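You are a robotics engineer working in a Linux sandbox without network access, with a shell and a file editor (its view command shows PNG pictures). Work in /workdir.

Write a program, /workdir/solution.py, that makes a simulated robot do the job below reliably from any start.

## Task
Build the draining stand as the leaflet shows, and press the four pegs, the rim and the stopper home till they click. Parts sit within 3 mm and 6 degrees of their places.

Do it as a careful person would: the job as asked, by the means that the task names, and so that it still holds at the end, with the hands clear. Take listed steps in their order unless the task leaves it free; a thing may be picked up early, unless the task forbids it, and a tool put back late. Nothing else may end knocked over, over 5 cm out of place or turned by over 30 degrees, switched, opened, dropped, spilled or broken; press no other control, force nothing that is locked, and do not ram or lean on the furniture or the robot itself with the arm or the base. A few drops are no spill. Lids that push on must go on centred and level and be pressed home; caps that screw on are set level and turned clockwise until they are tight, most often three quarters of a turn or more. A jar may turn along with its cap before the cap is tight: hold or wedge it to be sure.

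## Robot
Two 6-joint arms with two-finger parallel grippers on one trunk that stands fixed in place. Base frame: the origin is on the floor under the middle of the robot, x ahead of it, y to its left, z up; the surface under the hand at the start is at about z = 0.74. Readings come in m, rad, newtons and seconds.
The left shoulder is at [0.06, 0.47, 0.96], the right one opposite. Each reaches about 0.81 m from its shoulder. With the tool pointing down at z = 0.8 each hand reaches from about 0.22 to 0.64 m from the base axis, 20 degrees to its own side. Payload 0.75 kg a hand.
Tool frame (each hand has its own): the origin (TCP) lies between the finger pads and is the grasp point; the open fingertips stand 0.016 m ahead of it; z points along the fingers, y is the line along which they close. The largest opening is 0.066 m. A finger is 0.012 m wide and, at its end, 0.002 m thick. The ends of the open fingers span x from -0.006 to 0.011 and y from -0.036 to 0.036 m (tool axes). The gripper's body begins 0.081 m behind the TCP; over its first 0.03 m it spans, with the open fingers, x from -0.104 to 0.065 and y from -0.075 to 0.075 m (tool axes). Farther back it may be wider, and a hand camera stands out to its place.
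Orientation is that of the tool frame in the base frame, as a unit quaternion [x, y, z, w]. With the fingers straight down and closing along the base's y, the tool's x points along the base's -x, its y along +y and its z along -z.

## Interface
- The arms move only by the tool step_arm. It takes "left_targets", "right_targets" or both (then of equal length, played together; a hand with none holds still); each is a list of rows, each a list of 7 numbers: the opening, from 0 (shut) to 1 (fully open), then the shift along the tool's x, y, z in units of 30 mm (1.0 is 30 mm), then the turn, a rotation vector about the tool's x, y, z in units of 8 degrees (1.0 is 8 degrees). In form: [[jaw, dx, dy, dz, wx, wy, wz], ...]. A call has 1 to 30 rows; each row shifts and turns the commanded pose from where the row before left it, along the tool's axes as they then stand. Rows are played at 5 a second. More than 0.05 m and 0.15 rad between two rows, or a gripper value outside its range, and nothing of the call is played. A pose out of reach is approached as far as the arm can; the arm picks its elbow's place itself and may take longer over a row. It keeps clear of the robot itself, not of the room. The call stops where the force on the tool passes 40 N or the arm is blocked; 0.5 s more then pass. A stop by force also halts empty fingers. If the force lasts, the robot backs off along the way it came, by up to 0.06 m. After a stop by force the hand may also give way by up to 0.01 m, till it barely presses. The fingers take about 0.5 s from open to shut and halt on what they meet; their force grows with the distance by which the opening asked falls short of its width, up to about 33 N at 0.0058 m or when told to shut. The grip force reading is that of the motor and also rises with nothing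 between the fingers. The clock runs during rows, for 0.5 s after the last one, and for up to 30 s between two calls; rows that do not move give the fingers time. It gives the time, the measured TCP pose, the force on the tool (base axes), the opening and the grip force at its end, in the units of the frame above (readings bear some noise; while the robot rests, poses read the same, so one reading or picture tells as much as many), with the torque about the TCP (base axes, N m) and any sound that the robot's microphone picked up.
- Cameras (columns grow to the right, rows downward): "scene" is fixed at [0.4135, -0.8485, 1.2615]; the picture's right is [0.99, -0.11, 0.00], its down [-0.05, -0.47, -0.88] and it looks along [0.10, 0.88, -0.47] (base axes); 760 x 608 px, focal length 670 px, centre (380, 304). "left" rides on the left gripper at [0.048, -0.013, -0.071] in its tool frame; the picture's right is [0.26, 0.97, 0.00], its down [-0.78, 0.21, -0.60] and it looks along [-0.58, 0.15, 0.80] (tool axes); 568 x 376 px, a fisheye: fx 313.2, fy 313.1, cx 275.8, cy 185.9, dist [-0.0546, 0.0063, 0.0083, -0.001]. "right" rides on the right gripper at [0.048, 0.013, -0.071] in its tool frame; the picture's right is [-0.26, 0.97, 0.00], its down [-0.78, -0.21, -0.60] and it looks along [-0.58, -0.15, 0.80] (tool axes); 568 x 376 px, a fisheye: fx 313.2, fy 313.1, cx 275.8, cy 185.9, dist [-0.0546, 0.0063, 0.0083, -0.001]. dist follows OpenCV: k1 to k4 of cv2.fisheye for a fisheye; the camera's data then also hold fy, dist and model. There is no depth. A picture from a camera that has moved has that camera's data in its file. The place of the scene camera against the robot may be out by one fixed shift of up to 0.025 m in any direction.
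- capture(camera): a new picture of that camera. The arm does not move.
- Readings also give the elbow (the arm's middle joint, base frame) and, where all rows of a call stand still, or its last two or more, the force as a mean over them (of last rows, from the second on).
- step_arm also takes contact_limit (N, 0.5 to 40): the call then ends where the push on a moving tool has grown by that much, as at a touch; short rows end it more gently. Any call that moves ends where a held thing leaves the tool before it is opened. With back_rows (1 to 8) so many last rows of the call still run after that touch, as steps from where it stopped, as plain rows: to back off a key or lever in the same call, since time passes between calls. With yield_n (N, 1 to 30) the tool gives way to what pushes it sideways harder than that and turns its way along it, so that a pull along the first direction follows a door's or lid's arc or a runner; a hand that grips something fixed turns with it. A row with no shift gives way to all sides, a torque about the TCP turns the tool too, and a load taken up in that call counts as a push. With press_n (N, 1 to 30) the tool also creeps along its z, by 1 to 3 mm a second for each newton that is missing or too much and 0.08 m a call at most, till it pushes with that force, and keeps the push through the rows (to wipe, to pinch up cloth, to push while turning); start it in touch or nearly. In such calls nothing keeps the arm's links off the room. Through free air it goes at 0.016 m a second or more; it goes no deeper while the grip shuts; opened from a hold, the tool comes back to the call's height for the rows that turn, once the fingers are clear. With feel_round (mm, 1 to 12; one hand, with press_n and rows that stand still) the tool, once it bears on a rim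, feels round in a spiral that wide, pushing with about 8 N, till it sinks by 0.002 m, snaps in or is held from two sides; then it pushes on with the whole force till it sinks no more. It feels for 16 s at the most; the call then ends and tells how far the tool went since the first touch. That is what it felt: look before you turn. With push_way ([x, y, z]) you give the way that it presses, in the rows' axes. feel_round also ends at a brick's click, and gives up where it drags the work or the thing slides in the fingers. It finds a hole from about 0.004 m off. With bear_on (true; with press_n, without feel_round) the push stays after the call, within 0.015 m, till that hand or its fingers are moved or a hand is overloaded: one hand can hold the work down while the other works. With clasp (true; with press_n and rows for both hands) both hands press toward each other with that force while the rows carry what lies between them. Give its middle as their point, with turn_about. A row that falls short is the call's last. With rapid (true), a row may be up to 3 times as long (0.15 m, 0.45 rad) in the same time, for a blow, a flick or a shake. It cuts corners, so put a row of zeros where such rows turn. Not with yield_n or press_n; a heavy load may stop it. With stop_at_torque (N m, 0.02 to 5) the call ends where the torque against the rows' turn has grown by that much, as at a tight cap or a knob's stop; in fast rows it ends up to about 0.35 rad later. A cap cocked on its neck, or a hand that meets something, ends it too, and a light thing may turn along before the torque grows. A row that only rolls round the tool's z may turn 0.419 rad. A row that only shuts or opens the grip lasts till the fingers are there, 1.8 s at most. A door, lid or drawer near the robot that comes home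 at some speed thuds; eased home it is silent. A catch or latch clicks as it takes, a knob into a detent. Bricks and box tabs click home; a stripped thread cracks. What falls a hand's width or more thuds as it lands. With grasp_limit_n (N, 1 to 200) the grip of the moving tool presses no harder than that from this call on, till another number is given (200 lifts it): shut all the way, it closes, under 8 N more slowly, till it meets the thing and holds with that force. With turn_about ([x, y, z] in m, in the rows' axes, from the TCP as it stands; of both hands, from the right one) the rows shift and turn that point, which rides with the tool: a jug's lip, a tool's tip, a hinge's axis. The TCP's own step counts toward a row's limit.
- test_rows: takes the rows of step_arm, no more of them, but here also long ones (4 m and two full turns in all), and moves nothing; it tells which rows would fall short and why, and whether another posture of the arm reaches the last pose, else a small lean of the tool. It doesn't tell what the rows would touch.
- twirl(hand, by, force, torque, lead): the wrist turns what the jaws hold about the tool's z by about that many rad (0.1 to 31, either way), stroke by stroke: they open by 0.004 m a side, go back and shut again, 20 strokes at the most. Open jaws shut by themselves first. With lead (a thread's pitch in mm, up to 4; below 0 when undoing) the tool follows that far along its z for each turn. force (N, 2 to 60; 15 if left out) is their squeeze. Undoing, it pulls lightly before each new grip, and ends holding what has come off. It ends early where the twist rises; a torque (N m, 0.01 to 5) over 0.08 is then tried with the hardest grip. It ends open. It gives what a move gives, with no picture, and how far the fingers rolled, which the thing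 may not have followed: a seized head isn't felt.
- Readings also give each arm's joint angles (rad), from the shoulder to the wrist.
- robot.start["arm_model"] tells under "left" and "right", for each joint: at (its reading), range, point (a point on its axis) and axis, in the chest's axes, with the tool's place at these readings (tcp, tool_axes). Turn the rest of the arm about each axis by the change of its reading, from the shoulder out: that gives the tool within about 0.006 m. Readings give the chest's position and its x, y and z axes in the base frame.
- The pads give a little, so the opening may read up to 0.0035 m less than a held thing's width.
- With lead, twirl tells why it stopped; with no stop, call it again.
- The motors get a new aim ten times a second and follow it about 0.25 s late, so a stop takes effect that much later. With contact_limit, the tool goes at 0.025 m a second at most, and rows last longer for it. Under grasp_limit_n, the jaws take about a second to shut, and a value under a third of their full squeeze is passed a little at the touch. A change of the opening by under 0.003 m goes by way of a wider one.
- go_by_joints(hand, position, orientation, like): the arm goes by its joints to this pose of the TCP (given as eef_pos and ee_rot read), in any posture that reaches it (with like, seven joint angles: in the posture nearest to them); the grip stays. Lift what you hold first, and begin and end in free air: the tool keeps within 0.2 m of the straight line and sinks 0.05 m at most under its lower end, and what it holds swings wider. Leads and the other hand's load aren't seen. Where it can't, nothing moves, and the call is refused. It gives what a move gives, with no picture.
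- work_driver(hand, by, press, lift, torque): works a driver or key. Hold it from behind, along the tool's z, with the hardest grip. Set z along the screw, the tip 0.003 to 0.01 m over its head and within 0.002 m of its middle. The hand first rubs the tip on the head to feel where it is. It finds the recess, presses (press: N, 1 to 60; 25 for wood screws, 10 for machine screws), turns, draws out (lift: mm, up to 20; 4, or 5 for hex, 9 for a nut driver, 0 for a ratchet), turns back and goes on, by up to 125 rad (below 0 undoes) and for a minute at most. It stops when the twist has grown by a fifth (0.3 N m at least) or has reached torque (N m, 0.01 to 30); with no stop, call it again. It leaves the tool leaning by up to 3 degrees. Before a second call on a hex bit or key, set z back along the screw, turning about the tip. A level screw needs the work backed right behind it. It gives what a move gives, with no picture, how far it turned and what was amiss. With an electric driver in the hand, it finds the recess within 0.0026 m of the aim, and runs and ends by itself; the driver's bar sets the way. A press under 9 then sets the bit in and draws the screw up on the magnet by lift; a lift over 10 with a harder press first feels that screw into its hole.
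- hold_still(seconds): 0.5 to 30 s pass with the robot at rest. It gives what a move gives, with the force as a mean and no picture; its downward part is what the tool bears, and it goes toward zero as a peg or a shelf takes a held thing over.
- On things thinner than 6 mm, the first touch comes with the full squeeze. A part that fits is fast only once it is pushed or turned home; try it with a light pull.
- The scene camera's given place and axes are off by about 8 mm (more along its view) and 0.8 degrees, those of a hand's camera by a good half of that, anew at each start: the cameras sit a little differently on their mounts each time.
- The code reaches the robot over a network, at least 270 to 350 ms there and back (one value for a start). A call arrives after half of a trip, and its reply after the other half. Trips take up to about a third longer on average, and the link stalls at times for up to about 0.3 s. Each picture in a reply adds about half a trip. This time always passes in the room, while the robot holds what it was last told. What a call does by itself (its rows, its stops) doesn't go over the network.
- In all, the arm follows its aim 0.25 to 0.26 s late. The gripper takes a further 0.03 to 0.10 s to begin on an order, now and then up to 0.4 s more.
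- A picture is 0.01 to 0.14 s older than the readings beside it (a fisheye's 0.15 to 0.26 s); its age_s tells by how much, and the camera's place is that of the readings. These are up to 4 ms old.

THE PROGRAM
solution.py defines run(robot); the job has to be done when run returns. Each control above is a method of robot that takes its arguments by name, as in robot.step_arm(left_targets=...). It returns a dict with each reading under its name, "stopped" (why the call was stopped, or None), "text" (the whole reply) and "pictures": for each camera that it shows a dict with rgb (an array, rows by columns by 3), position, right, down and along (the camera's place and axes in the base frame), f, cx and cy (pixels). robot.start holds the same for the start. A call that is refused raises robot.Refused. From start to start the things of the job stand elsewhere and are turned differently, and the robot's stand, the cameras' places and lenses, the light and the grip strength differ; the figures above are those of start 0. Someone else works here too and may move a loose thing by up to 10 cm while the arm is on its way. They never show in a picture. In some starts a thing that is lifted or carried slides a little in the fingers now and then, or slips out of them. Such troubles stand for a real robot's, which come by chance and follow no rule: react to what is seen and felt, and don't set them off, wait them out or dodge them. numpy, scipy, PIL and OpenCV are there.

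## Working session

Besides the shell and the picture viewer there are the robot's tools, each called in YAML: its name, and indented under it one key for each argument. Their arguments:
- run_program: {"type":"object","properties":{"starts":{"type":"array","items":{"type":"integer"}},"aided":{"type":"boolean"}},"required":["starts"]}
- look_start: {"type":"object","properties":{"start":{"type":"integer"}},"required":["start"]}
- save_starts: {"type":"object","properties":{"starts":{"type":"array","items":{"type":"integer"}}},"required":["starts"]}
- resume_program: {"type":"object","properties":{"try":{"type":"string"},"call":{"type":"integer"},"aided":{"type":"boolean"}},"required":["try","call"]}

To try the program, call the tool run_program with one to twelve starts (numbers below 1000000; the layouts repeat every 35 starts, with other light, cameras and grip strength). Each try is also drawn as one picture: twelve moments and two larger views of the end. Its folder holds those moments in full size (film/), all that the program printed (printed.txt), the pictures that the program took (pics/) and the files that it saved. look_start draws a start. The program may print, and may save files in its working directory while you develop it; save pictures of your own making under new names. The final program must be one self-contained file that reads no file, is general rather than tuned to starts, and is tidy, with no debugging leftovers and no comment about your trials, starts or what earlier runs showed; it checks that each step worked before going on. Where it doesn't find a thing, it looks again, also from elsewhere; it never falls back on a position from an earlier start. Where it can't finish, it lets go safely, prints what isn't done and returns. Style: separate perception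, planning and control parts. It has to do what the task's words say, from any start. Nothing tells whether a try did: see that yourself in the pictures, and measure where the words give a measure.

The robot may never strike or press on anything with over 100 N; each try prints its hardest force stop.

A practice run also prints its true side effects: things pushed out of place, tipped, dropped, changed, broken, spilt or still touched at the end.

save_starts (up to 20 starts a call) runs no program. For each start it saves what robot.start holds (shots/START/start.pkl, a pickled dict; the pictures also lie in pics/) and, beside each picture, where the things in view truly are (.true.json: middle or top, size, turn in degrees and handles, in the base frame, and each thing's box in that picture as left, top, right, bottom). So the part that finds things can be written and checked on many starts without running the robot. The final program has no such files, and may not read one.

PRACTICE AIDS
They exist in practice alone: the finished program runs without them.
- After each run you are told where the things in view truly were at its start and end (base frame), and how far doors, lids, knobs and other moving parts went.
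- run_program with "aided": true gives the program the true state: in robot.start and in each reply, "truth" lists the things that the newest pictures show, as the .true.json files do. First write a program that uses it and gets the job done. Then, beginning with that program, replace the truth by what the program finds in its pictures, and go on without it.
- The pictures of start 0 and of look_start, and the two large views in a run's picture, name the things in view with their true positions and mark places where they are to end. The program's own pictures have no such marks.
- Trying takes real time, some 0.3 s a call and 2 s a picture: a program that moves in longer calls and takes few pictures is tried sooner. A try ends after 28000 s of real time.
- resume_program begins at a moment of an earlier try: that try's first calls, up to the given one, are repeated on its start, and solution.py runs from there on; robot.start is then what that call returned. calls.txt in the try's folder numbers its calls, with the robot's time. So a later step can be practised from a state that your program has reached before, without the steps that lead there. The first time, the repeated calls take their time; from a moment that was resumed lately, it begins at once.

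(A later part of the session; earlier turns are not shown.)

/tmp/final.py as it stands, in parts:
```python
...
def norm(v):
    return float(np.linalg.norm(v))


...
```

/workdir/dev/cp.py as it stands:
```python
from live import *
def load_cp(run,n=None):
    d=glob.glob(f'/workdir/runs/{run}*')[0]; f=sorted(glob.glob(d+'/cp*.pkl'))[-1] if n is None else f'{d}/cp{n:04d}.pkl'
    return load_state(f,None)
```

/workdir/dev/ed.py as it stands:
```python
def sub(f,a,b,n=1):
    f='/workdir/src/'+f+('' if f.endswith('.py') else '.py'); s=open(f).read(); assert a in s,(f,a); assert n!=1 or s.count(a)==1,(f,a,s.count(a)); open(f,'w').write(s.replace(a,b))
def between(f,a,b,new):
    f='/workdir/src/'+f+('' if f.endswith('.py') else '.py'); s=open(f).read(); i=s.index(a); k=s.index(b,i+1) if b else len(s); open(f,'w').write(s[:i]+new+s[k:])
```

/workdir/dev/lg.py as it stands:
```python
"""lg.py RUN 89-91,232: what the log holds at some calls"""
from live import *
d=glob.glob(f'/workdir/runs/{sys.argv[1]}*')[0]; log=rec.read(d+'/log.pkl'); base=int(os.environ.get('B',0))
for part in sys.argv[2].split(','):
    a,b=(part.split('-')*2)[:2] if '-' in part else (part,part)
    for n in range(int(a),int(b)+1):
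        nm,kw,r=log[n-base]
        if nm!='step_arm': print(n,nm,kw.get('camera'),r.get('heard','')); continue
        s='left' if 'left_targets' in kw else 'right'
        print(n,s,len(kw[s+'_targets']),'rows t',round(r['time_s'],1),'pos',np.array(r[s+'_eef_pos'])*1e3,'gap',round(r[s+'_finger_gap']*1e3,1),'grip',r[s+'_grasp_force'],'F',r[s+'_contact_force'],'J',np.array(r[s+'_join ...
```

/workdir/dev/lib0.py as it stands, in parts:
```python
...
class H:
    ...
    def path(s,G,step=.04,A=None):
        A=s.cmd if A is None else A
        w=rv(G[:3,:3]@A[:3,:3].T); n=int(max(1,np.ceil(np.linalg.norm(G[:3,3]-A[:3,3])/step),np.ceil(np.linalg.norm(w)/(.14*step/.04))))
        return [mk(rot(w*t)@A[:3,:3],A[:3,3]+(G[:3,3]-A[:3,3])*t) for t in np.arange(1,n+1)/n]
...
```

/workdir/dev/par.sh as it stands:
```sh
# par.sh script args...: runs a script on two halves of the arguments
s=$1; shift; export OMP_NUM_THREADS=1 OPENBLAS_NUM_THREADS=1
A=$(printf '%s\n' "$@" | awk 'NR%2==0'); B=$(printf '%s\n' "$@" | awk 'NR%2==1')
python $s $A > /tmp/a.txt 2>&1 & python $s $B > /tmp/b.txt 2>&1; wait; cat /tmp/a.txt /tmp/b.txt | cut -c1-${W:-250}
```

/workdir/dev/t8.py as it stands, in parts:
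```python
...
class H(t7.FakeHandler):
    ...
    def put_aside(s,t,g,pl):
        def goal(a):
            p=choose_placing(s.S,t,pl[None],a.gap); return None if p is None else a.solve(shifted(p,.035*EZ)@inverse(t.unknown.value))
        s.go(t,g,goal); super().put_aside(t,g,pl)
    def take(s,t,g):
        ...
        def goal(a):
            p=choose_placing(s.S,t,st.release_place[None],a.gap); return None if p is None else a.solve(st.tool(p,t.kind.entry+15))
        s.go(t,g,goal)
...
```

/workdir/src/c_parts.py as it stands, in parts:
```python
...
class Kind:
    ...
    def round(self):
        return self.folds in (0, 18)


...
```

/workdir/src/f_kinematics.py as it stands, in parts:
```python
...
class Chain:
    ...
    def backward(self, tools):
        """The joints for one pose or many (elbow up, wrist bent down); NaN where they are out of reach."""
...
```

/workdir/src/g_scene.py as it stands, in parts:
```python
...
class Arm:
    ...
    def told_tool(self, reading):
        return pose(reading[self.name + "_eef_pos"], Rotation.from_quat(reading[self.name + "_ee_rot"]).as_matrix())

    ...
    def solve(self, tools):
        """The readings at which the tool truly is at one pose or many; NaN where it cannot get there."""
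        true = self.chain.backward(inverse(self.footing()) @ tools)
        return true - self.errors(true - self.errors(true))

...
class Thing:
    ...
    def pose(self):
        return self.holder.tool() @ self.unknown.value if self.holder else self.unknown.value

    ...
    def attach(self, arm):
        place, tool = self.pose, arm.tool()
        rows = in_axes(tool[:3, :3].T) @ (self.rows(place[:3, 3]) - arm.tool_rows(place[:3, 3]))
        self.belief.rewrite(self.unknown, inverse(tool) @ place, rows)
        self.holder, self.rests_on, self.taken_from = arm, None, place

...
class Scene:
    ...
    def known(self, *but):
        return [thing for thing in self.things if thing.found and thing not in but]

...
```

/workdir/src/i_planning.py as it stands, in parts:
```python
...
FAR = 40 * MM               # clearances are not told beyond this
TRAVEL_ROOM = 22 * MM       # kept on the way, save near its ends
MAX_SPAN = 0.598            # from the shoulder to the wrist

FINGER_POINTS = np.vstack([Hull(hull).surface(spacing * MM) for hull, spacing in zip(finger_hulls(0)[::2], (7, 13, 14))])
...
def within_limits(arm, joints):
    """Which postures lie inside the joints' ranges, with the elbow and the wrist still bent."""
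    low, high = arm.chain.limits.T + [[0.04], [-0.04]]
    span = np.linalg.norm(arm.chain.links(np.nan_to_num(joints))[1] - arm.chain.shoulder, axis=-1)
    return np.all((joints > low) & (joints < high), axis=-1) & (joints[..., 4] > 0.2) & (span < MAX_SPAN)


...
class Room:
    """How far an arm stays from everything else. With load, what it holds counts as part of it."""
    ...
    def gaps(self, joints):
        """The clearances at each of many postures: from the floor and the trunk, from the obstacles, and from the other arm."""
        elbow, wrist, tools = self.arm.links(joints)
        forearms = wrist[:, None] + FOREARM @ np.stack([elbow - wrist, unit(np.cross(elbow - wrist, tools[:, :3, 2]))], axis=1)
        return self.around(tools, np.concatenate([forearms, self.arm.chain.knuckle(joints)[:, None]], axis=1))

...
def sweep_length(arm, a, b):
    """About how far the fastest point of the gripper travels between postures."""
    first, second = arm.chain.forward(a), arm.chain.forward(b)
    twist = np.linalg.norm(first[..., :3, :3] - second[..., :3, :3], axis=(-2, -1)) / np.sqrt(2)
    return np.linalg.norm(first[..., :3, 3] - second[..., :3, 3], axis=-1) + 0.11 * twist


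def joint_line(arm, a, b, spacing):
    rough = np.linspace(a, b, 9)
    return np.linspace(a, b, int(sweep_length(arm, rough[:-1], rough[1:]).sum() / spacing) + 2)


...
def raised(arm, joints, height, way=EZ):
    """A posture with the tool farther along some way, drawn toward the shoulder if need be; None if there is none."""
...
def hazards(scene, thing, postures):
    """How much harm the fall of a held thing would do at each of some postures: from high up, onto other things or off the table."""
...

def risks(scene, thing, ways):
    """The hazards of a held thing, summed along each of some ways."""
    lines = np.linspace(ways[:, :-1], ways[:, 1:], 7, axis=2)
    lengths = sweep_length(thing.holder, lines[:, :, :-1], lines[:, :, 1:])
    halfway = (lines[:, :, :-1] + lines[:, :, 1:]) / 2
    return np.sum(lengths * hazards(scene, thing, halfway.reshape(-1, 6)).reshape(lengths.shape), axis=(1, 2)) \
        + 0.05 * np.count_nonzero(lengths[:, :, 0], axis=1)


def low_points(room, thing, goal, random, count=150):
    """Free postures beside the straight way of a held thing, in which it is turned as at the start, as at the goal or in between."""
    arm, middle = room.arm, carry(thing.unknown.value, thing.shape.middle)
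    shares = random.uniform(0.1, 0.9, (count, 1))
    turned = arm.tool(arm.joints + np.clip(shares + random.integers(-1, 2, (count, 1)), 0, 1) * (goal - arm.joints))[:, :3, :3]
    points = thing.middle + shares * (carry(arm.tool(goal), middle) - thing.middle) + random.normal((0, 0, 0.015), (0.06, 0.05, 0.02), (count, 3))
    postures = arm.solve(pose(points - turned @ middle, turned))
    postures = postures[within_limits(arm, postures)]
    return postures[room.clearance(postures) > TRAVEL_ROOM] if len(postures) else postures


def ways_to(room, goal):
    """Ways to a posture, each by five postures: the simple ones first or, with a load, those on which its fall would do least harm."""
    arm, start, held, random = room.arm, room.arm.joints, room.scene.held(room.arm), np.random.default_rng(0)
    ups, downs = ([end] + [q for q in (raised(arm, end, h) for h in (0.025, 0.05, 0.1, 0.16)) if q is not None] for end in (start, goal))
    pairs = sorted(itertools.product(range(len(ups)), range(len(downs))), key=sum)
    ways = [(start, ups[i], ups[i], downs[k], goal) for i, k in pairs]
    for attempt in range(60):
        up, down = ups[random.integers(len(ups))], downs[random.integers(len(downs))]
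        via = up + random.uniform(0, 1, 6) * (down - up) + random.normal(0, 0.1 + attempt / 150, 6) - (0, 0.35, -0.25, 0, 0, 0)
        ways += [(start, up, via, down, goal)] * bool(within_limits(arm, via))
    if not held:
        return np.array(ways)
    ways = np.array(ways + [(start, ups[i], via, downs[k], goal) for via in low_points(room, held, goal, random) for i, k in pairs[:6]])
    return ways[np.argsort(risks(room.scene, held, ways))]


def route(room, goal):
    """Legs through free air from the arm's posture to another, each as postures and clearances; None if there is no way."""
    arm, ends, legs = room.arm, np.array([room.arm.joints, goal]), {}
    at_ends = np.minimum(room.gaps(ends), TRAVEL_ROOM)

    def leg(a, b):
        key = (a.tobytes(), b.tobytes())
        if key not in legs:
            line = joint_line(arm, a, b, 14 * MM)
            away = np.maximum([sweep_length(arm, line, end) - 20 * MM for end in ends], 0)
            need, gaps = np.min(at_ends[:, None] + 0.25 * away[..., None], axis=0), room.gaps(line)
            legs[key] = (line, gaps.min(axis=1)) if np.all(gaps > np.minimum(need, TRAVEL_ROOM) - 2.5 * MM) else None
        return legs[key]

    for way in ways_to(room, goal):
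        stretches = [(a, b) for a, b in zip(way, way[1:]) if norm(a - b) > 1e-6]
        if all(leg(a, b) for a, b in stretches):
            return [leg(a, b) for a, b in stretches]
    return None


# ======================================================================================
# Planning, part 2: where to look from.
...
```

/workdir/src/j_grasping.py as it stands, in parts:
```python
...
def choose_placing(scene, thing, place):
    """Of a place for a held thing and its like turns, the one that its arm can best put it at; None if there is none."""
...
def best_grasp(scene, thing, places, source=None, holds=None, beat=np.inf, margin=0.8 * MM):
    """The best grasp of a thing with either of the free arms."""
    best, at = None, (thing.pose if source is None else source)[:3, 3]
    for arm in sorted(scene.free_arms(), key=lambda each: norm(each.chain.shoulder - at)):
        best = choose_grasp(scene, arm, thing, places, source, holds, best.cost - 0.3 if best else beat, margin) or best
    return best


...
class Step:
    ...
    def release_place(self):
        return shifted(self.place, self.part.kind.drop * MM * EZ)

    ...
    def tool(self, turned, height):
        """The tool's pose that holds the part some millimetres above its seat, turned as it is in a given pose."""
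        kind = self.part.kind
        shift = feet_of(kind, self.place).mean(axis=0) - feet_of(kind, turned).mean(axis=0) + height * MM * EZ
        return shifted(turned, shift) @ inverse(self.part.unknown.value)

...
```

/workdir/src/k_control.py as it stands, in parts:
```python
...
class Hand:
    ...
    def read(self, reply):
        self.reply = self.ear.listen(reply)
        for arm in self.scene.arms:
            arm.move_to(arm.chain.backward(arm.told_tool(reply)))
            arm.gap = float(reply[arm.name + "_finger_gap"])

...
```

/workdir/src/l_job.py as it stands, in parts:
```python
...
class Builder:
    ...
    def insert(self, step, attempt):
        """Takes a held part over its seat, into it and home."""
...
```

```bash
cd /workdir; cat src/h_finding.py
```

```text
from g_scene import *  # DEV
# ======================================================================================
# Perception, part 4: finding the kit with arms that are not yet calibrated, and finding loose things.
# ======================================================================================

TABLE_TINT = (0.0, 0.02)


def lock_on_mat(scene, view):
    """Corrects a rough belief by laying the mat, less the base, over the blue of a picture."""
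    scene.enter(view)
    picture, mat = view.picture, scene.mat
    pixels = np.mgrid[4:picture.width:7, 4:picture.height:7].reshape(2, -1).T
    blue, *others = (picture.colours[colour][pixels[:, 1], pixels[:, 0]] for colour in (BLUE, WOOD, BROWN, GREEN, BLACK))
    usable = picture.open_at(pixels) & (np.max(others, axis=0) < 0.3) & (picture.sights(pixels)[:, 2] < -0.35)
    blue, sights, eye = blue[usable], picture.sights(pixels[usable]), picture.pose[:3, 3]
    base_place = inverse(mat.pose) @ scene.base.pose

    def expected(place, width):
        start, ways = carry(inverse(place), eye), sights @ place[:3, :3]

        def outside(shape, frame, z):
            points = carry(inverse(frame), start + ways * ((z - start[2]) / ways[:, 2])[:, None])
            return (np.abs(points[:, :2]) - shape.high[:2]).max(axis=1)

        inside = np.min([-outside(MAT.shape, np.eye(4), 0)] + [outside(BASE.shape, base_place, z) for z in (0, 17 * MM)], axis=0)
        return 0.5 + 0.5 * np.tanh(inside / width)

    rows, place = scene.against_camera(view, mat), mat.pose
    stiffness = np.linalg.inv(scene.belief.spread(rows) + FIT_NOISE)
    for width in np.repeat([40, 25, 15, 9, 5], 5) * MM:
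        now = expected(place, width)
        slope = np.stack([(expected(nudged(place, 1e-5 * step), width) - now) / 1e-5 for step in np.eye(6)], axis=1)
        information = 0.3 * slope.T @ slope
        place = nudged(place, np.linalg.solve(information + stiffness, 0.3 * slope.T @ (blue - now) - stiffness @ difference(place, mat.pose)))
    moved = difference(place, mat.pose)
    scene.belief.learn(rows, information, (information + stiffness) @ moved, scatter(3 * MM, 0.4 * DEG))


def orient_base(scene, views):
    """Tells which way round the base lies, from its cup, spout and studs."""
    base, scores = scene.base, []
    for half_turn in (np.eye(4), flat_pose(0, 0, 0, np.pi)):
        fits = [align(view.picture, base.shape, base.pose @ half_turn, scatter(2 * MM, 0.5 * DEG), scene.bodies(base)) for view in views]
        scores.append(sum(fit.found for fit in fits if fit))
    if scores[1] > scores[0]:
        base.unknown.value = base.pose @ flat_pose(0, 0, 0, np.pi)


def lay_out_kit(scene):
    """Expects the holders on the mat, and the hoops and pegs in them; the other parts have stood on the mat at first."""
    for part in scene.loose_parts:
        part.unknown.value = scene.mat.pose
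    for holder, place, slots, parts in ((scene.hoop_holder, HOOP_HOLDER_PLACE, HOOP_SLOTS, scene.hoops),
                                        (scene.peg_holder, PEG_HOLDER_PLACE, PEG_SLOTS, scene.pegs)):
        holder.expect(scene.mat.pose @ place, lying_flat(5 * MM, 1.5 * DEG), scene.mat)
        for part, slot in zip(parts, slots):
            part.expect(holder.pose @ slot, part.play(lying_flat(0.5 * MM, 0.7 * DEG, 0.3 * MM, 1.2 * DEG), place=holder.pose @ slot), holder)
            part.rests_on = holder


def balance(arm, views):
    """Finds a camera's colour cast: most of what it sees in a survey is the grey of the table."""
    tints = [view.picture.tints()[(arm.lens.blocked == 0) & (view.picture.smooth.min(axis=2) > 40) & (view.picture.smooth.max(axis=2) < 240)]
             for view in views]
    arm.cast = np.median(np.vstack(tints), axis=0) - TABLE_TINT
    for view in views:
        view.picture.colours = view.picture.classify(arm.cast)


# Each round through the views starts from a share of the first doubt, and trusts a single fit more than the last round did.
CALIBRATION = ((1.0, scatter(3 * MM, 0.6 * DEG), 1), (0.3, scatter(1 * MM, 0.25 * DEG), -1), (0.1, scatter(0.3 * MM, 0.1 * DEG), 1), (0.05, FIT_NOISE, -1))


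def calibrate(scene, views):
    """Finds the errors of both arms and the fixed part of the kit from the survey's views; tells how well the worse arm's agree."""
    own_views = {arm: [view for view in views if view.arm is arm] for arm in scene.arms}
    for arm, own in own_views.items():
        scene.fit_mount(arm, own)
        balance(arm, own)
    scene.mat.expect(MAT_PLACE, lying_flat(60 * MM, 3 * DEG))
    scene.base.expect(MAT_PLACE @ BASE_PLACE, lying_flat(12 * MM, 3 * DEG), scene.mat)
    for _ in range(2):
        for arm in scene.arms:
            arm.distrust()
        scene.mat.expect(scene.mat.pose, lying_flat(60 * MM, 3 * DEG))
        scene.base.expect(scene.mat.pose @ BASE_PLACE, lying_flat(12 * MM, 3 * DEG), scene.mat)
        for view in views:
            lock_on_mat(scene, view)
    lay_out_kit(scene)
    rough = scene.belief.covariance.copy()
    for share, noise, order in CALIBRATION:
        scene.belief.covariance, scene.noise = share * rough, noise
        for view in views[::order]:
            scene.observe([view])
        orient_base(scene, views)
        hook('pass', scene, views)  # DEV
    return min(tally([fit for view in own for fit in view.fits.values()])[1] for own in own_views.values())


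CELL = 4 * MM
WORK_AREA = (-0.19, 0.37, -0.62, 0.62)      # the table top round the middle of the mat: x from, to, y from, to
VIEW_NOISE = scatter(0.6 * MM, 0.3 * DEG)


class FloorMap:
    """Where, seen from above, several views agree on a colour that no known thing accounts for."""

    def __init__(self, scene, views, height, by_spots, unsure):
        x0, x1, y0, y1 = WORK_AREA + np.repeat(scene.mat.pose[:2, 3], 2)
        self.cells = np.stack(np.meshgrid(np.arange(x0, x1, CELL), np.arange(y0, y1, CELL), [0.0], indexing="ij"), axis=-1)[:, :, 0]
        self.levels = scene.level(self.cells)
        self.cells[..., 2] = self.levels + height
        points, self.sightings = self.cells.reshape(-1, 3), []
        for view in views:
            picture, eye = view.picture, view.picture.pose[:3, 3]
            pixels = picture.project(points + (22 * MM * unit((eye - points) * (1, 1, 0.3)) if by_spots else 0))
            shown = np.flatnonzero(picture.open_at(pixels) & (unit(points - eye)[:, 2] < -0.3))
            beyond = points[shown] + (points[shown] - eye) * (height / (eye[2] - points[shown, 2]))[:, None]
            shown = shown[~hidden(scene.bodies(scene.mat, None if by_spots else scene.base, *unsure) + scene.surroundings(), eye, beyond, 3 * MM)]
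            weight = np.zeros(len(points))
            weight[shown] = np.linalg.norm(points[shown] - eye, axis=1) ** -3
            self.sightings.append((view, pixels.reshape(self.cells.shape[:2] + (2,)), weight.reshape(self.cells.shape[:2])))

    def evidence(self, colour):
        total, count = 0, 1e-9
        for view, pixels, weight in self.sightings:
            total, count = total + weight * sample(view.coloured(colour), pixels), count + weight
        told = (count > 0.1) & ((colour != WHITE) | (self.levels > TABLE_TOP))
        return np.where(told, total / (count + 8) - 0.3, -0.25).astype(np.float32)


def resting(shape, rotation, x, y, level):
    """The pose in which a thing, so turned, rests on a level with its middle over a point."""
    middle = rotation @ shape.middle
    return pose((x - middle[0], y - middle[1], level - (shape.skin @ rotation[2]).min()), rotation)


def footprint(shape, rotation):
    flat = (shape.skin - shape.middle) @ rotation[:2].T / CELL
    half = int(shape.size / CELL) + 3
    image = np.zeros((2 * half + 1,) * 2, np.uint8)
    cv2.fillConvexPoly(image, cv2.convexHull(np.rint(flat[:, ::-1] + half).astype(np.int32)), 1)
    return image.astype(np.float32)


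def guesses(scene, kind, views, unsure=()):
    """Poses in which a loose thing of a kind may lie, with the covariance of each; the unsure things hide nothing."""
    found = []
    for rest in kind.rests:
        height = np.ptp(kind.shape.skin @ rest[2])
        floor = FloorMap(scene, views, 0.6 * height, kind is SLEEVE, unsure)
        evidence = floor.evidence(kind.colour)
        upright = abs(rest[2, 2]) > 0.9
        period = 2 * np.pi if kind in (HOOP, PEG, STOPPER) and not upright else np.pi
        yaws = [0.0] if kind.round and upright else np.arange(0, period, 7.5 * DEG if kind.shape.size > 0.06 else 30 * DEG)
        prints = [footprint(kind.shape, turn(EZ * yaw) @ rest) for yaw in yaws]
        scores = np.array([cv2.filter2D(evidence, -1, p, borderType=cv2.BORDER_CONSTANT) / p.sum() for p in prints])
        for _ in range(3):
            _, i, k = np.unravel_index(np.argmax(scores), scores.shape)
            order = np.argsort(-scores[:, i, k])[:1 if kind.shape.size > 0.06 else None]
            for n in order if scores[:, i, k].max() > -0.2 else ():
                x, y = floor.cells[i, k, :2]
                found.append((scores[n, i, k], turn(EZ * yaws[n]) @ rest, x, y))
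            near = np.linalg.norm(floor.cells[..., :2] - floor.cells[i, k, :2], axis=-1) < 0.03
            scores[:, near | (cv2.warpAffine(prints[order[0]], np.array([[1., 0, k - len(prints[0]) // 2], [0, 1, i - len(prints[0]) // 2]]), near.shape[::-1]) > 0)] = -1
    best = max((score for score, *_ in found), default=0)
    return [guess for score, rotation, x, y in found if score + 0.3 > 0.6 * (best + 0.3) for guess in supports(scene, kind, rotation, x, y)]


def supports(scene, kind, rotation, x, y):
    """How a thing may rest over a point: flat on the mat or the table, or leaning on the mat's edge."""
    shape = kind.shape
    on_mat = np.mean(scene.level(carry(resting(shape, rotation, x, y, 0), shape.skin)) > TABLE_TOP)
    local = carry(inverse(scene.mat.pose), (x, y, 0))
    beyond = np.abs(local[:2]) - MAT.shape.high[:2]
    shift, yaw = (9 * MM, 12 * DEG) if kind is SLEEVE else (4 * MM, 4 * DEG if shape.size > 0.06 else 12 * DEG)
    flat = [level for level, possible in ((MAT_TOP, on_mat > 0.3), (TABLE_TOP, on_mat < 0.2)) if possible]
    options = [(resting(shape, rotation, x, y, level), lying_flat(shift, yaw, 0.2 * MM, 0.2 * DEG), 1.0) for level in flat]
    if 0 < on_mat < 0.75:
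        axis = int(np.argmax(beyond))
        hinge = np.cross(EZ, scene.mat.pose[:3, axis] * np.sign(local[axis]))
        reach = np.ptp(shape.skin @ rotation.T @ np.cross(hinge, EZ))
        for share in (0.95, 0.5):
            tilt = np.arctan2(MAT_TOP - TABLE_TOP, share * reach)
            place = resting(shape, turn(hinge * tilt) @ rotation, x, y, TABLE_TOP)
            options.append((place, lying_flat(shift, yaw, 1.5 * MM, 0.3 * tilt), 0.9 if beyond.max() > -4 * MM else 0.75))
    return options


def hidden(bodies, eye, points, grown):
    """Which points lie behind some bodies."""
    behind = np.zeros(len(points), bool)
    for shape, place in bodies:
        behind[~behind] = shape.hides(carry(inverse(place), eye), carry(inverse(place), points[~behind]), grown)
    return behind


def strays(scene, view, shape):
    """For each pixel: 1 where it has a shape's colour and nothing known accounts for that, 0 where something does, else -1."""
    picture = view.picture
    coloured = (np.max([view.coloured(colour) for colour in shape.colours], axis=0) > 0.5) & (picture.blocked == 0)
    rows, columns = np.nonzero(cv2.dilate(coloured.astype(np.uint8), np.ones((3, 3))))
    ends = picture.on_level(np.c_[columns, rows], TABLE_TOP)
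    alike = [body for body in scene.bodies() if body[0].colours & shape.colours] + scene.surroundings()
    image = np.full(coloured.shape, -1, np.float32)
    image[rows, columns] = (carry(inverse(scene.mat.pose), ends)[:, 0] > TABLE_FRONT) & ~hidden(alike, picture.pose[:3, 3], ends, 2.5 * MM)
    return image


class Cloud:
    """Where in the space over the table several views agree on stray colours of a shape."""

    def __init__(self, scene, views, shape):
        x0, x1, y0, y1 = WORK_AREA + np.repeat(scene.mat.pose[:2, 3], 2)
        self.corner = np.array([x0, y0, TABLE_TOP + CELL / 2])
        size = (np.array([x1 - x0, y1 - y0, 0.13]) / CELL).astype(int)
        images, votes = [strays(scene, view, shape) for view in views], np.zeros(size, np.uint8)
        for view, image in zip(views, images):
            pixels = 2 * np.argwhere(image[::2, ::2] > 0)[:, ::-1]
            for layer in range(size[2]):
                cells = np.rint((view.picture.on_level(pixels, self.corner[2] + layer * CELL) - self.corner) / CELL).astype(int)
                votes[tuple(cells[np.all((cells >= 0) & (cells < size), axis=1)].T)] += 1
        cells = np.argwhere(votes >= 2)
        self.points, total, count = self.corner + cells * CELL, np.zeros(len(cells)), 1
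        for view, image in zip(views, images):
            pixels = view.picture.project(self.points)
            told = view.picture.open_at(pixels)
            told[told] = ~hidden(scene.bodies(), view.picture.pose[:3, 3], self.points[told], 0)
            column, row = np.rint(pixels * told[:, None]).astype(int).T
            total, count = total + told * image[row, column], count + told * np.abs(image[row, column])
        self.strengths, evidence = np.maximum(total / count, 0), np.zeros(size, np.float32)
        evidence[tuple(cells.T)] = self.strengths
        self.blurred = {blur: ndimage.gaussian_filter(evidence, blur) for blur in (0.5, 1.5)}

    def at(self, points, blur):
        return ndimage.map_coordinates(self.blurred[blur], np.moveaxis((points - self.corner) / CELL, -1, 0), order=1)


def fallen_guesses(scene, kind, views):
    """Poses in which a fallen thing may lie, on whatever it has landed; the search anneals from many attitudes at once."""
    shape, cloud, random = kind.shape, Cloud(scene, views, kind.shape), np.random.default_rng(0)
    if cloud.strengths.max(initial=0) < 0.4:
        return []
    skin = random.choice(shape.skin, 50)
    inner, outer = (skin + depth * shape.outward(skin) - shape.middle for depth in (-2 * MM, 7 * MM))
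    tilts = np.arange(0, min(angle_between(kind.rests[-1][:, 2], EZ) + 46 * DEG, 181 * DEG), 45 * DEG)
    attitudes = np.array([about_z(yaw * DEG) @ about_x(tilt) for tilt in tilts for yaw in range(0, 360, 30)])
    turns = np.repeat(attitudes[:, None], 200, axis=1)
    anchors = random.choice(cloud.points, turns.shape[:2], p=cloud.strengths ** 3 / np.sum(cloud.strengths ** 3))
    middles = anchors - np.einsum("aijk,aik->aij", turns, random.choice(inner, turns.shape[:2]))
    each = np.arange(len(attitudes))[:, None]
    for spread in 0.72 ** np.arange(9):
        filled, around = (cloud.at(middles[:, :, None] + probes @ np.swapaxes(turns, 2, 3), 1.5 if spread > 0.3 else 0.5).mean(axis=2)
                          for probes in (inner, outer[::2]))
        straying = np.linalg.norm(turns - attitudes[:, None], axis=(2, 3)) / np.sqrt(2)
        scores = (filled - 0.4 * around) / (1 + 0.5 * straying ** 2)
        order = np.argsort(-scores, axis=1)[:, np.arange(100) % 5]
        best = scores.max(axis=1), turns[each, order][:, 0], middles[each, order][:, 0]
        noise = random.standard_normal(order.shape + (6,)) * spread * (np.arange(100) >= 5)[:, None]
        turns = Rotation.from_rotvec(0.25 * noise[..., 3:].reshape(-1, 3)).as_matrix().reshape(order.shape + (3, 3)) @ turns[each, order]
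        middles = middles[each, order] + 0.2 * shape.size * noise[..., :3]
    places = pose(best[2] - best[1] @ shape.middle, best[1])
    scores = best[0] * [1 - 0.15 * ramp(unrest(kind, place), 0, 30 * DEG) for place in places]
    chosen = []
    for k in np.argsort(-scores)[:np.sum(scores > 0.7 * scores.max())]:
        if len(chosen) < 16 and not any(same_pose(kind, places[k], other) for other in chosen):
            chosen.append(places[k])
    return [(place, scatter(3 * MM, min(6 * MM / shape.size, 14 * DEG)), 0.97) for place in chosen]


def unrest(kind, place):
    """By what angle a pose differs from the ways in which a thing lies on a level surface."""
    return min(abs(angle_between(place[:3, 2], EZ) - angle_between(rest[:, 2], EZ)) for rest in kind.rests)


def same_pose(kind, a, b):
    """Whether two poses of a thing are about alike."""
    limit = min(8 * MM / kind.shape.size, 20 * DEG)
    return norm(carry(a, kind.shape.middle) - carry(b, kind.shape.middle)) < 6 * MM and angle_between(a[:3, 2], b[:3, 2]) < limit \
        and (kind.round or abs(a[:3, 0] @ b[:3, 0]) > np.cos(limit))


def trial(scene, thing, place, covariance, views):
    """Fits a guess to several views in turn: the pose that comes of it, and the share and the number of its edges that are found."""
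    others, covariance = scene.bodies(*scene.riders(thing)), thing.play(covariance, place=place) + thing.spin(place, 7 * DEG)
    for view in views[:3]:
        fit = align(view.picture, thing.shape, place, covariance + FIT_NOISE, others, view.blobs)
        if fit and fit.agreement > 0.25:
            softened = np.linalg.solve(np.eye(6) + fit.information @ VIEW_NOISE, fit.information)
            place, covariance = fit.pose, np.linalg.inv(np.linalg.inv(covariance + FIT_NOISE) + 0.3 * softened)
    fits = [fit for fit in (refine(view.picture, thing.shape, place, place, VIEW_NOISE, others, (3, 2)) for view in views) if fit]
    return place, sum(fit.agreement * fit.share for fit in fits) / (sum(fit.share for fit in fits) + 0.15), tally(fits)[0]


def best_views(scene, thing, place, views, count):
    def worth(view):
        return shown_edges(view.picture, thing.shape, place, scene.bodies(*scene.riders(thing)))[1] / norm(view.picture.pose[:3, 3] - place[:3, 3])
    return sorted(views, key=worth, reverse=True)[:count]


def best_guess(scene, thing, candidates, views):
    """The score, the fitted pose and the covariance of the candidate that the views bear out best."""
    best, most = (0.0, None, None), 0.0
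    for place, covariance, liking in candidates:
        chosen = best_views(scene, thing, place, views, 4)
        fitted, agreement, found = trial(scene, thing, place, covariance, chosen)
        hook('trial', scene, thing, place, fitted, agreement * liking, chosen)  # DEV
        if agreement * liking * found ** 0.35 > most and not scene.taken(thing, fitted):
            best, most = (agreement * liking, fitted, covariance), agreement * liking * found ** 0.35
    return best


def toppling_way(before, middle):
    """Where the axis of a thing is likely to point after a fall from a pose: as it did, or else with its upper end ahead."""
    return before[:3, 2] + 0.5 * before[2, 2] * unit((middle - before[:3, 3]) * (1, 1, 0))


def find_loose(scene, thing, views, least, further=()):
    """Looks for a lost thing in some views, anywhere on the table and at some further guesses; it must score the least to be found."""
    score, place, covariance = best_guess(scene, thing, [*further, *guesses(scene, thing.kind, views)], views)
    if score > least:
        before = thing.pose
        thing.expect(place, thing.play(np.minimum(covariance, scatter(2 * MM, 3 * DEG)), place=place) + thing.spin(place, 2 * DEG), scene.mat)
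        thing.toppled |= bool(abs(place[2, 2]) < 0.9)
        if thing.kind is SLEEVE and place[:3, 2] @ toppling_way(before, thing.middle) < 0:
            thing.turn_over()
    hook('found', scene, thing, score)  # DEV
    return thing.found


def find_fallen(scene, thing, views, least, hints):
    """Looks for a lost thing on the table, on other things and at some likely poses."""
    likely = [(place, scatter(3 * MM, 4 * DEG), 1.0) for place in hints]
    return find_loose(scene, thing, views, least, likely + fallen_guesses(scene, thing.kind, views))


def find_carrier(scene, thing, views):
    """Looks for the base or a holder anywhere on the table, and moves the parts on it along; tells whether it was found."""
    candidates = [(thing.pose, lying_flat(5 * MM, 2 * DEG), 1.0)]
    for place, _, _ in guesses(scene, thing.kind, views, scene.riders(thing)):
        yaw = yaw_of(thing.pose) + wrap(yaw_of(place) - yaw_of(thing.pose), np.pi)
        candidates.append((flat_pose(*place[:2, 3], scene.level(place[:3, 3]), yaw), lying_flat(8 * MM, 4 * DEG), 1.0))
    score, place, _ = best_guess(scene, thing, candidates, views)
    if score > 0.4:
        scene.shake(scene.riders(thing), lying_flat(2 * MM, 1 * DEG), place @ inverse(thing.pose))
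    hook('found', scene, thing, score)  # DEV
    return score > 0.4
```

```bash
cd /workdir/dev; cat > x10.py <<'E'
from cp import *
import i_planning
B=load_cp('015_start49',34); S=B.scene; st=B.stretches[1][0]; t=st.part
g=best_grasp(S,t,st.release_place[None]); a=g.arm; print(a.name,g.cost)
a.joints=a.solve(t.pose@g.tool); a.gap=g.width; t.attach(a); a.joints=raised(a,a.joints,0.035)
p=choose_placing(S,t,st.release_place); goal=a.solve(st.tool(p,t.kind.entry+15))
print('start',a.joints,a.tool()[:3,3]*1e3,'goal',goal,a.tool(goal)[:3,3]*1e3)
for x in S.known(): print(x.kind.name,np.round(x.middle*1e3),end='; ')
room=Room(S,a); print(room.gaps(np.array([a.joints,goal]))*1e3)
for end in (a.joints,goal): print([None if (q:=raised(a,end,h)) is None else np.round(a.tool(q)[:3,3]*1e3) for h in (0.025,.05,.1,.16)])
t0=time.time(); legs=route(room,goal); print(time.time()-t0)
for l,c in legs: print(np.round(a.tool(l[-1])[:3,3]*1e3), l[-1], np.round(c*1e3))
E
python x10.py 2>&1 | cut -c1-900
```

```text
right 1.1733513038593233
start [ 0.27  0.35  2.06  0.53  0.68 -1.68] [ 409.72 -306.34  807.51] goal [ 0.66  0.98  0.86  0.04  0.94 -0.11] [562.48 -73.18 808.99]
base [520.  32. 762.]; mat [475.  33. 746.]; hoop holder [550. 312. 763.]; peg holder [ 575. -248.  763.]; peg bar [381.   4. 762.]; sleeve [ 429. -230.  793.]; rim [ 320. -296.  760.]; grid [ 410. -306.  790.]; stopper [ 336. -168.  762.]; rail [441. 323. 761.]; rail [340. 371. 761.]; hoop [548. 222. 800.]; hoop [549. 258. 800.]; hoop [549. 294. 800.]; hoop [550. 330. 800.]; hoop [551. 366. 800.]; hoop [551. 402. 800.]; peg [ 576. -181.  806.]; peg [ 576. -225.  806.]; peg [ 575. -270.  806.]; peg [ 574. -315.  806.]; [[40.   25.03 40.  ]
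 [40.   16.2  40.  ]]
[array([ 410., -306.,  833.]), array([ 410., -306.,  858.]), array([ 410., -306.,  908.]), array([ 410., -306.,  968.])]
[array([562., -73., 834.]), array([562., -73., 859.]), array([562., -73., 909.]), array([556., -78., 969.])]
0.6651155948638916
[ 410. -306.  908.] [ 0.27  0.14  1.96  0.41  0.96 -1.5 ] [25. 23. 22. 22. 22. 26. 34. 40. 40.]
[562. -73. 909.] [ 0.66  0.9   0.68  0.04  1.2  -0.1 ] [40. 40. 40. 40. 40. 40. 40. 40. 40. 40. 40. 40. 40. 40. 40. 40. 40. 40. 40. 40. 40. 40. 40. 40. 40. 40. 40. 40. 40.]
[562. -73. 809.] [ 0.66  0.98  0.86  0.04  0.94 -0.11] [40. 40. 40. 40. 40. 40. 36. 29. 16.]
```

```bash
cd /workdir/dev; python lg.py 015_start49 34-43 | cut -c1-220; cat > x10.py <<'E'
from cp import *
import i_planning
B=load_cp('015_start49',34); S=B.scene; st=B.stretches[1][0]; t=st.part
log=rec.read('/workdir/runs/015_start49/log.pkl')
g=best_grasp(S,t,st.release_place[None]); a=g.arm; print(a.name,g.cost)
a.joints=a.chain.backward(a.told_tool(log[38][2])); a.gap=g.width; t.attach(a); a.joints=a.chain.backward(a.told_tool(log[39][2]))
S.left.joints=S.left.chain.backward(S.left.told_tool(log[39][2]))
p=choose_placing(S,t,st.release_place); goal=a.solve(st.tool(p,t.kind.entry+15))
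print('start',a.joints,a.tool()[:3,3]*1e3,'goal',goal,a.tool(goal)[:3,3]*1e3)
room=Room(S,a); print(room.gaps(np.array([a.joints,goal]))*1e3)
for end in (a.joints,goal): print([None if (q:=raised(a,end,h)) is None else np.round(a.tool(q)[:3,3]*1e3) for h in (0.025,.05,.1,.16)])
t0=time.time(); legs=route(room,goal); print(time.time()-t0)
for l,c in legs: print(np.round(a.tool(l[-1])[:3,3]*1e3), l[-1], np.round(c*1e3))
E
python x10.py 2>&1 | cut -c1-900
```

```text
34 capture right 
35 right 11 rows t 99.9 pos [ 409.6 -307.3  818. ] gap 66.1 grip 0.1 F [-1.3, -0.5, 0.9] J [ 0.27  0.33  2.06  0.51  0.71 -1.66]  
36 capture right 
37 right 7 rows t 103.0 pos [ 411.1 -306.7  783.7] gap 66.1 grip 0.0 F [-1.4, -0.9, 1.7] J [ 0.27  0.42  2.06  0.58  0.63 -1.74]  
38 right 5 rows t 104.8 pos [ 411.2 -307.4  774.1] gap 66.1 grip 0.0 F [1.2, 0.3, 0.6] J [ 0.27  0.45  2.06  0.6   0.61 -1.78]  
39 right 2 rows t 106.9 pos [ 411.6 -307.3  774.1] gap 47.1 grip 24.0 F [6.0, 0.7, -0.2] J [ 0.27  0.45  2.06  0.6   0.6  -1.78]  
40 right 7 rows t 109.2 pos [ 411.3 -306.5  809.1] gap 47.1 grip 24.3 F [-3.2, 0.5, -3.6] J [ 0.27  0.36  2.06  0.54  0.69 -1.7 ]  
41 capture right 
42 right 19 rows t 116.2 pos [ 584.  -557.8 1061.9] gap 59.3 grip 0.0 F [-2.3, -0.5, -7.4] J [-0.04  0.17  1.52 -0.46  0.82 -0.16] thud 
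43 right 2 rows t 118.0 pos [ 583.8 -558.2 1063. ] gap 0.0 grip 17.1 F [-0.4, 0.3, -6.5] J [-0.04  0.17  1.52 -0.46  0.82 -0.16]  
right 1.1733513038593233
start [ 0.27  0.45  2.06  0.61  0.6  -1.78] [ 410.31 -305.69  772.12] goal [ 0.66  0.98  0.87  0.05  0.93 -0.12] [563.   -72.95 808.61]
[[11.47 -0.52 40.  ]
 [40.   16.2  40.  ]]
[array([ 410., -306.,  797.]), array([ 410., -306.,  822.]), array([ 410., -306.,  872.]), array([ 410., -306.,  932.])]
[array([563., -73., 834.]), array([563., -73., 859.]), array([563., -73., 909.]), array([557., -78., 969.])]
0.621628999710083
[ 410. -306.  872.] [ 0.27  0.21  2.01  0.45  0.86 -1.56] [-1. 12. 22. 21. 21. 21. 22. 23. 29.]
[563. -73. 909.] [ 0.66  0.9   0.69  0.04  1.19 -0.1 ] [29. 24. 21. 21. 23. 25. 26. 28. 30. 33. 36. 40. 40. 39. 35. 30. 27. 26. 27. 29. 33. 37. 40. 40. 40. 40. 40. 40. 40.]
[563. -73. 809.] [ 0.66  0.98  0.87  0.05  0.93 -0.12] [40. 40. 40. 40. 40. 40. 36. 29. 16.]
```

```bash
cd /workdir/dev; cat > /tmp/e1.py <<'E'
import sys; sys.path.insert(0,'/workdir/dev')
from ed import *
between('i_planning','def risks(','def low_points','''def way_costs(scene, arm, ways):
    """The length of each of some ways; with a load, each stretch counts by the harm that a fall would do there."""
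    held, lines = scene.held(arm), np.linspace(ways[:, :-1], ways[:, 1:], 7, axis=2)
    lengths = sweep_length(arm, lines[:, :, :-1], lines[:, :, 1:])
    halfway = (lines[:, :, :-1] + lines[:, :, 1:]) / 2
    weights = hazards(scene, held, halfway.reshape(-1, 6)).reshape(lengths.shape) if held else 1
    return np.sum(lengths * weights, axis=(1, 2)) + 0.05 * np.count_nonzero(lengths[:, :, 0], axis=1)


''')
between('i_planning','def ways_to(','# =====','''def ways_to(room, goal):
    """Ways to a posture, each by five postures: up, across by way of some point or straight, and down."""
    arm, start, held, random = room.arm, room.arm.joints, room.scene.held(room.arm), np.random.default_rng(0)
    ups, downs = ([end] + [q for q in (raised(arm, end, h) for h in (0.025, 0.05, 0.1, 0.16)) if q is not None] for end in (start, goal))
    pairs = sorted(itertools.product(range(len(ups)), range(len(downs))), key=sum)
    ways = [(start, ups[i], ups[i], downs[k], goal) for i, k in pairs]
    for attempt in range(60):
        up, down = ups[random.integers(len(ups))], downs[random.integers(len(downs))]
        via = up + random.uniform(0, 1, 6) * (down - up) + random.normal(0, 0.1 + attempt / 150, 6) - (0, 0.35, -0.25, 0, 0, 0)
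        ways += [(start, up, via, down, goal)] * bool(within_limits(arm, via))
    if held:
        ways += [(start, ups[i], via, downs[k], goal) for via in low_points(room, held, goal, random) for i, k in pairs[:6]]
    return np.array(ways)


def route(room, goal):
    """Legs through free air from the arm's posture to another, each as postures and clearances; None if there is no way."""
    arm, ends, ways, legs = room.arm, np.array([room.arm.joints, goal]), ways_to(room, goal), {}
    at_ends = room.gaps(ends)

    def leg(a, b, wanted):
        key = (a.tobytes(), b.tobytes())
        if key not in legs:
            line = joint_line(arm, a, b, 14 * MM)
            away = np.maximum([sweep_length(arm, line, end) - 20 * MM for end in ends], 0)
            legs[key] = line, room.gaps(line), np.min(at_ends[:, None] + 0.25 * away[..., None], axis=0)
        line, gaps, near_ends = legs[key]
        return (line, gaps.min(axis=1)) if np.all(gaps > np.minimum(near_ends, wanted) - 2.5 * MM) else None

    costs = np.outer(way_costs(room.scene, arm, ways), (1, 1.5))
    for number, tight in zip(*np.unravel_index(np.argsort(costs, axis=None), costs.shape)):
        stretches = [(a, b, TIGHT_ROOM if tight else TRAVEL_ROOM) for a, b in zip(ways[number], ways[number, 1:]) if norm(a - b) > 1e-6]
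        if all(leg(*stretch) for stretch in stretches):
            return [leg(*stretch) for stretch in stretches]
    return None


''')
sub('i_planning','''TRAVEL_ROOM = 22 * MM       # kept on the way, save near its ends
''','''TRAVEL_ROOM = 22 * MM       # kept on the way, save near its ends
TIGHT_ROOM = np.array([14, 14, 22]) * MM        # will do where it spares a long detour
''')
E
python /tmp/e1.py; sed -i 's/p=choose_placing(s.S,t,pl\[None\],a.gap)/p=choose_placing(s.S,t,pl)/; s/choose_placing(s.S,t,st.release_place\[None\],a.gap)/choose_placing(s.S,t,st.release_place)/' t8.py; time W=700 bash par.sh t8.py 009_start0 009_start7 009_start17 009_start24 009_start29 009_start34
```

```text
start7 (3 h55 0.9s) <peg b l0.3 to 493,460> (2 h35 0.1s) <rail l0.6 to 392,286> [-99,0 l1.1] rai l1.5 (2 h58 0.3s) rai l0.4 (2 h48 0.9s) hoo l1.4 (2 h49 0.1s) hoo l1.1 (2 h49 0.1s) hoo l0.9 (2 h50 0.1s) hoo l0.4 (2 h50 0.1s) hoo l0.2 (2 h47 0.1s) hoo l0.1 (2 h47 0.1s) gri r0.6 (2 h38 0.1s) sle r0.2 (2 h53 0.4s) rim r0.2 (2 h120 0.3s) (2 h55 0.2s) <stopp r1.4 to 486,-280> sto r1.1 (2 h78 0.8s) peg l0.1 (3 h82 1.6s) peg r0.9 (3 h142 0.9s) peg r0.5 (2 h48 0.8s) peg r0.2 (2 h55 0.4s) peg r0.2 (2 h55 0.3s)
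start24 (2 h55 1.8s) <peg b l0.1 to 438,513> [-49,0 l0.7] rai l1.5 (2 h71 0.6s) rai l1.1 (3 h136 0.9s) hoo l1.6 (2 h51 0.1s) hoo l1.0 (2 h48 0.1s) hoo l0.6 (2 h49 0.1s) hoo l0.4 (2 h51 0.1s) hoo l0.2 (2 h51 0.1s) hoo l0.1 (4 h65 0.3s) gri r1.7 (3 h103 0.6s) (2 h35 0.1s) <sleev r0.1 to 438,-170> sle r1.1 (4 h61 1.2s) rim r0.2 (3 h132 0.4s) sto r0.0 (2 h45 0.1s) peg l0.1 (4 h61 0.6s) peg r0.9 (3 h74 0.4s) peg r0.5 (2 h76 0.2s) peg r0.2 (2 h76 0.3s) peg r0.1 (2 h55 0.1s)
start34 (3 h73 2.1s) <peg b l0.3 to 494,515> [-98,0 l0.7] rai l0.5 (2 h52 0.2s) rai l0.2 (2 h48 0.2s) hoo l0.9 (2 h49 0.1s) hoo l0.5 (2 h50 0.1s) hoo l0.3 (2 h50 0.1s) hoo l0.2 (2 h52 0.1s) hoo l0.1 (2 h47 0.1s) hoo l0.0 (2 h47 0.1s) (3 h97 0.4s) <peg r1.5 to 399,-160> gri r1.0 (4 h186 0.8s) sle r1.3 (3 h72 0.7s) rim r0.0 (2 h131 0.4s) sto r0.0 (2 h39 0.1s) peg l0.1 (4 h64 1.8s) peg r0.6 (3 h86 0.8s) peg r0.3 (2 h49 0.8s) peg r0.2 (2 h55 0.3s) peg r1.5 (3 h85 0.4s)
start0 [-49,0 l0.4] rai l0.9 (2 h71 0.7s) rai l0.2 (2 h45 0.1s) hoo l0.9 (2 h51 0.1s) hoo l0.5 (2 h51 0.1s) hoo l0.3 (2 h51 0.1s) hoo l0.2 (2 h51 0.1s) hoo l0.1 (2 h51 0.1s) hoo l0.1 (2 h52 0.1s) gri r1.1 (2 h51 0.2s) sle r1.2 (3 h67 1.2s) rim r0.4 (2 h125 0.4s) sto r0.0 (2 h37 0.1s) peg l0.1 (2 h51 0.1s) peg r1.6 (3 h74 0.3s) peg r1.0 (2 h81 0.3s) peg r0.5 (2 h70 0.2s) peg r0.3 (2 h55 0.1s)
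start17 (3 h48 0.4s) <peg b l0.2 to 432,451> [-98,0 l0.7] rai l0.5 (3 h61 1.1s) rai l0.1 (2 h76 1.1s) hoo l1.0 (2 h50 0.1s) hoo l0.8 (2 h50 0.1s) hoo l0.3 (2 h50 0.1s) hoo l0.2 (2 h52 0.1s) hoo l0.1 (2 h47 0.1s) hoo l0.0 (2 h47 0.1s) gri r2.7 (3 h187 0.7s) sle r0.1 (2 h45 0.1s) rim r0.0 (2 h131 0.2s) sto r0.0 (2 h39 0.1s) peg l0.1 (3 h82 1.6s) peg r0.5 (3 h84 0.9s) peg r0.2 (2 h49 0.8s) peg r0.1 (2 h49 0.2s) peg r0.0 (2 h55 0.4s)
start29 (2 h44 0.1s) <peg b l0.1 to 446,262> (2 h35 0.1s) <stopp r0.0 to 343,-187> [-115,0 r0.9] rai l0.8 (2 h45 0.2s) rai l2.3 (3 h182 2.3s) hoo l1.8 (3 h140 1.2s) hoo l1.4 (2 h138 0.7s) hoo l0.9 (2 h74 0.7s) hoo l0.7 (2 h50 0.2s) hoo l0.3 (2 h47 0.1s) hoo l0.1 (2 h50 0.1s) (2 h35 0.1s) <stopp r0.0 to 418,-313> [-0,-130 l1.8] gri r0.7 (3 h136 0.7s) sle r0.1 (3 h136 1.3s) rim r0.0 (3 h132 0.3s) sto r0.6 (2 h74 0.2s) (2 h35 0.1s) <peg b l0.1 to 371,138> peg r2.8 (2 h83 0.4s) peg r0.2 (2 h48 0.1s) peg r0.1 (2 h53 0.1s) peg r0.0 (2 h50 0.1s) peg r0.0 (2 h50 0.1s)
real	1m8.181s
user	1m47.530s
sys	0m0.482s
```

```bash
cd /workdir/dev; grep -v "settle\|aligned\|pecked\|press\|over \[\|held\|gripped\|watch" ../runs/015_start47/say.txt | cut -c1-160 | tail -90; ls ../runs/015_start47/cp*
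```

```text
249  grip hoop left cost 1.1 (0, 0, 86) lean 27 gap 25
279    left True False rel [ 7.19 36.16  7.36]: miss 1.17 h -0.1 tilt 0.2 l0.85 r0.96 
279 == checkpoint hoop real 1212 cpu 188
279  grip hoop left cost 0.9 (0, 0, 86) lean 27 gap 25
286 INJECT drop of hoop at row 11/17
288 SETBACK the hoop slipped out of the fingers
302    found hoop 0.85 [587.82  46.76 771.18] T107
302  direct None staged 7.537614649978337
302  aside hoop to [477.64 493.75 743.89] yaw -120
302  grip hoop left cost 3.9 (35, 0, 50) lean 31 gap 25
312    MOVED hoop [-0.09  0.05 -5.38 15.98 -5.57 -8.6 ] 16 0.18 -> 80 0.85
313    set down at [389.22 490.83 743.89] drop 8 unrest 0
313 INJECT drop of hoop at row 24/41
314    heard thud
315 SETBACK the hoop slipped out of the fingers
323    MOVED hoop holder [-1.3   2.39 -0.01  0.    0.    0.21] 154 0.71 -> 173 0.80
323    found hoop 0.8 [415.37 348.97 765.31] T100
323  direct None staged 4.295829188877915
323  aside hoop to [425.78 493.76 743.89] yaw 120
323  grip hoop left cost 1.2 (35, 0, 50) lean 10 gap 25
331    set down at [464.31 516.   743.89] drop 0 unrest 0
338  grip hoop left cost 2.8 (35, 0, 50) lean 30 gap 25
363    left True False rel [-21.13  36.56   7.8 ]: miss 1.03 h 0.3 tilt 0.1 l0.86 r0.94 
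363 == checkpoint hoop real 1491 cpu 235
363  grip hoop left cost 0.5 (0, 0, 86) lean 20 gap 25
365    MOVED hoop [-0.85  0.49 -1.16  0.66 -0.42 -0.68] 38 0.69 -> 46 0.85
383    left True False rel [-48.81  36.33   7.73]: miss 0.34 h 0.6 tilt 0.6 l0.79 r0.95 
383 == checkpoint hoop real 1552 cpu 237
383  grip hoop left cost 0.2 (0, 0, 86) lean 20 gap 25
385    MOVED hoop holder [ 0.2  -2.18  0.01  0.   -0.01  0.03] 85 0.59 -> 131 0.90
390 INJECT drop of hoop at row 9/17
392 SETBACK the hoop slipped out of the fingers
407    found hoop 0.86 [572.84 124.81 770.03] T90
407  direct None staged 5.963844143235298
407  aside hoop to [475.53 538.44 743.89] yaw 60
407  grip hoop left cost 2.8 (35, 0, 50) lean 38 gap 17
415    set down at [514.05 516.19 743.89] drop 0 unrest 0
422  grip hoop left cost 2.7 (35, 0, 50) lean 30 gap 25
433    MOVED hoop [ 9.9   4.3   0.78  1.01 -0.71 -9.76] 65 0.76 -> 85 0.99
445    left True False rel [-76.41  36.56   7.65]: miss 0.25 h 0.2 tilt 0.0 l0.81 r0.88 
445 == checkpoint hoop real 1774 cpu 268
445  direct None staged inf
445  aside hoop to [ 394.15 -195.49  755.89] yaw 30
445  grip hoop right cost 1.1 (35, 0, 50) lean 0 gap 25
453    set down at [ 416.39 -234.02  755.89] drop 0 unrest 0
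460 SETBACK no hand can take the hoop to its seat
460  direct None staged inf
460  aside hoop to [ 391.34 -164.61  755.89] yaw 0
460  grip hoop right cost 1.4 (35, 0, 50) lean 0 gap 25
468    set down at [ 391.34 -209.09  755.89] drop 0 unrest 0
475 SETBACK no hand can take the hoop to its seat
475  direct None staged inf
475  aside hoop to [ 394.19 -195.49  755.89] yaw 30
475  grip hoop right cost 1.1 (35, 0, 50) lean 0 gap 25
483    set down at [ 416.43 -234.01  755.89] drop 0 unrest 0
490 SETBACK no hand can take the hoop to its seat
490  direct None staged inf
490  aside hoop to [ 391.35 -164.61  755.89] yaw 0
490  grip hoop right cost 1.4 (35, 0, 50) lean 0 gap 25
498    set down at [ 391.35 -209.1   755.89] drop 0 unrest 0
505 SETBACK no hand can take the hoop to its seat
505  direct None staged inf
505  aside hoop to [ 394.19 -195.49  755.89] yaw 30
505  grip hoop right cost 1.1 (35, 0, 50) lean 0 gap 25
513    set down at [ 416.43 -234.01  755.89] drop 0 unrest 0
520 SETBACK no hand can take the hoop to its seat
520  direct None staged inf
520  aside hoop to [ 391.35 -164.61  755.89] yaw 0
520  grip hoop right cost 1.4 (35, 0, 50) lean 0 gap 25
528    set down at [ 391.35 -209.1   755.89] drop 0 unrest 0
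535 SETBACK no hand can take the hoop to its seat
535  direct None staged inf
535  aside hoop to [ 391.35 -164.61  755.89] yaw 0
535  grip hoop right cost 1.4 (35, 0, 50) lean 0 gap 25
543    set down at [ 391.35 -209.09  755.89] drop 0 unrest 0
550 SETBACK no hand can take the hoop to its seat
550  direct None staged inf
550  aside hoop to [ 391.34 -164.61  755.89] yaw 0
550  grip hoop right cost 1.4 (35, 0, 50) lean 0 gap 25
559    set down at [ 391.34 -209.09  755.89] drop 0 unrest 0
566 SETBACK no hand can take the hoop to its seat
566  direct None staged inf
566  aside hoop to [ 391.33 -164.61  755.89] yaw 0
566  grip hoop right cost 1.4 (35, 0, 50) lean 0 gap 25
574    MOVED hoop [  0.99  -2.52 -10.03   6.93  20.03  -2.79] 27 0.25 -> 111 1.00
574    set down at [ 391.33 -209.1   755.89] drop 0 unrest 0
581 SETBACK no hand can take the hoop to its seat
581 == checkpoint hoop real 2726 cpu 642
581 GIVEN UP
585 == checkpoint  real 2734 cpu 642
../runs/015_start47/cp0034.pkl
../runs/015_start47/cp0080.pkl
../runs/015_start47/cp0100.pkl
../runs/015_start47/cp0249.pkl
../runs/015_start47/cp0279.pkl
../runs/015_start47/cp0363.pkl
../runs/015_start47/cp0383.pkl
../runs/015_start47/cp0445.pkl
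../runs/015_start47/cp0581.pkl
../runs/015_start47/cp0585.pkl
```

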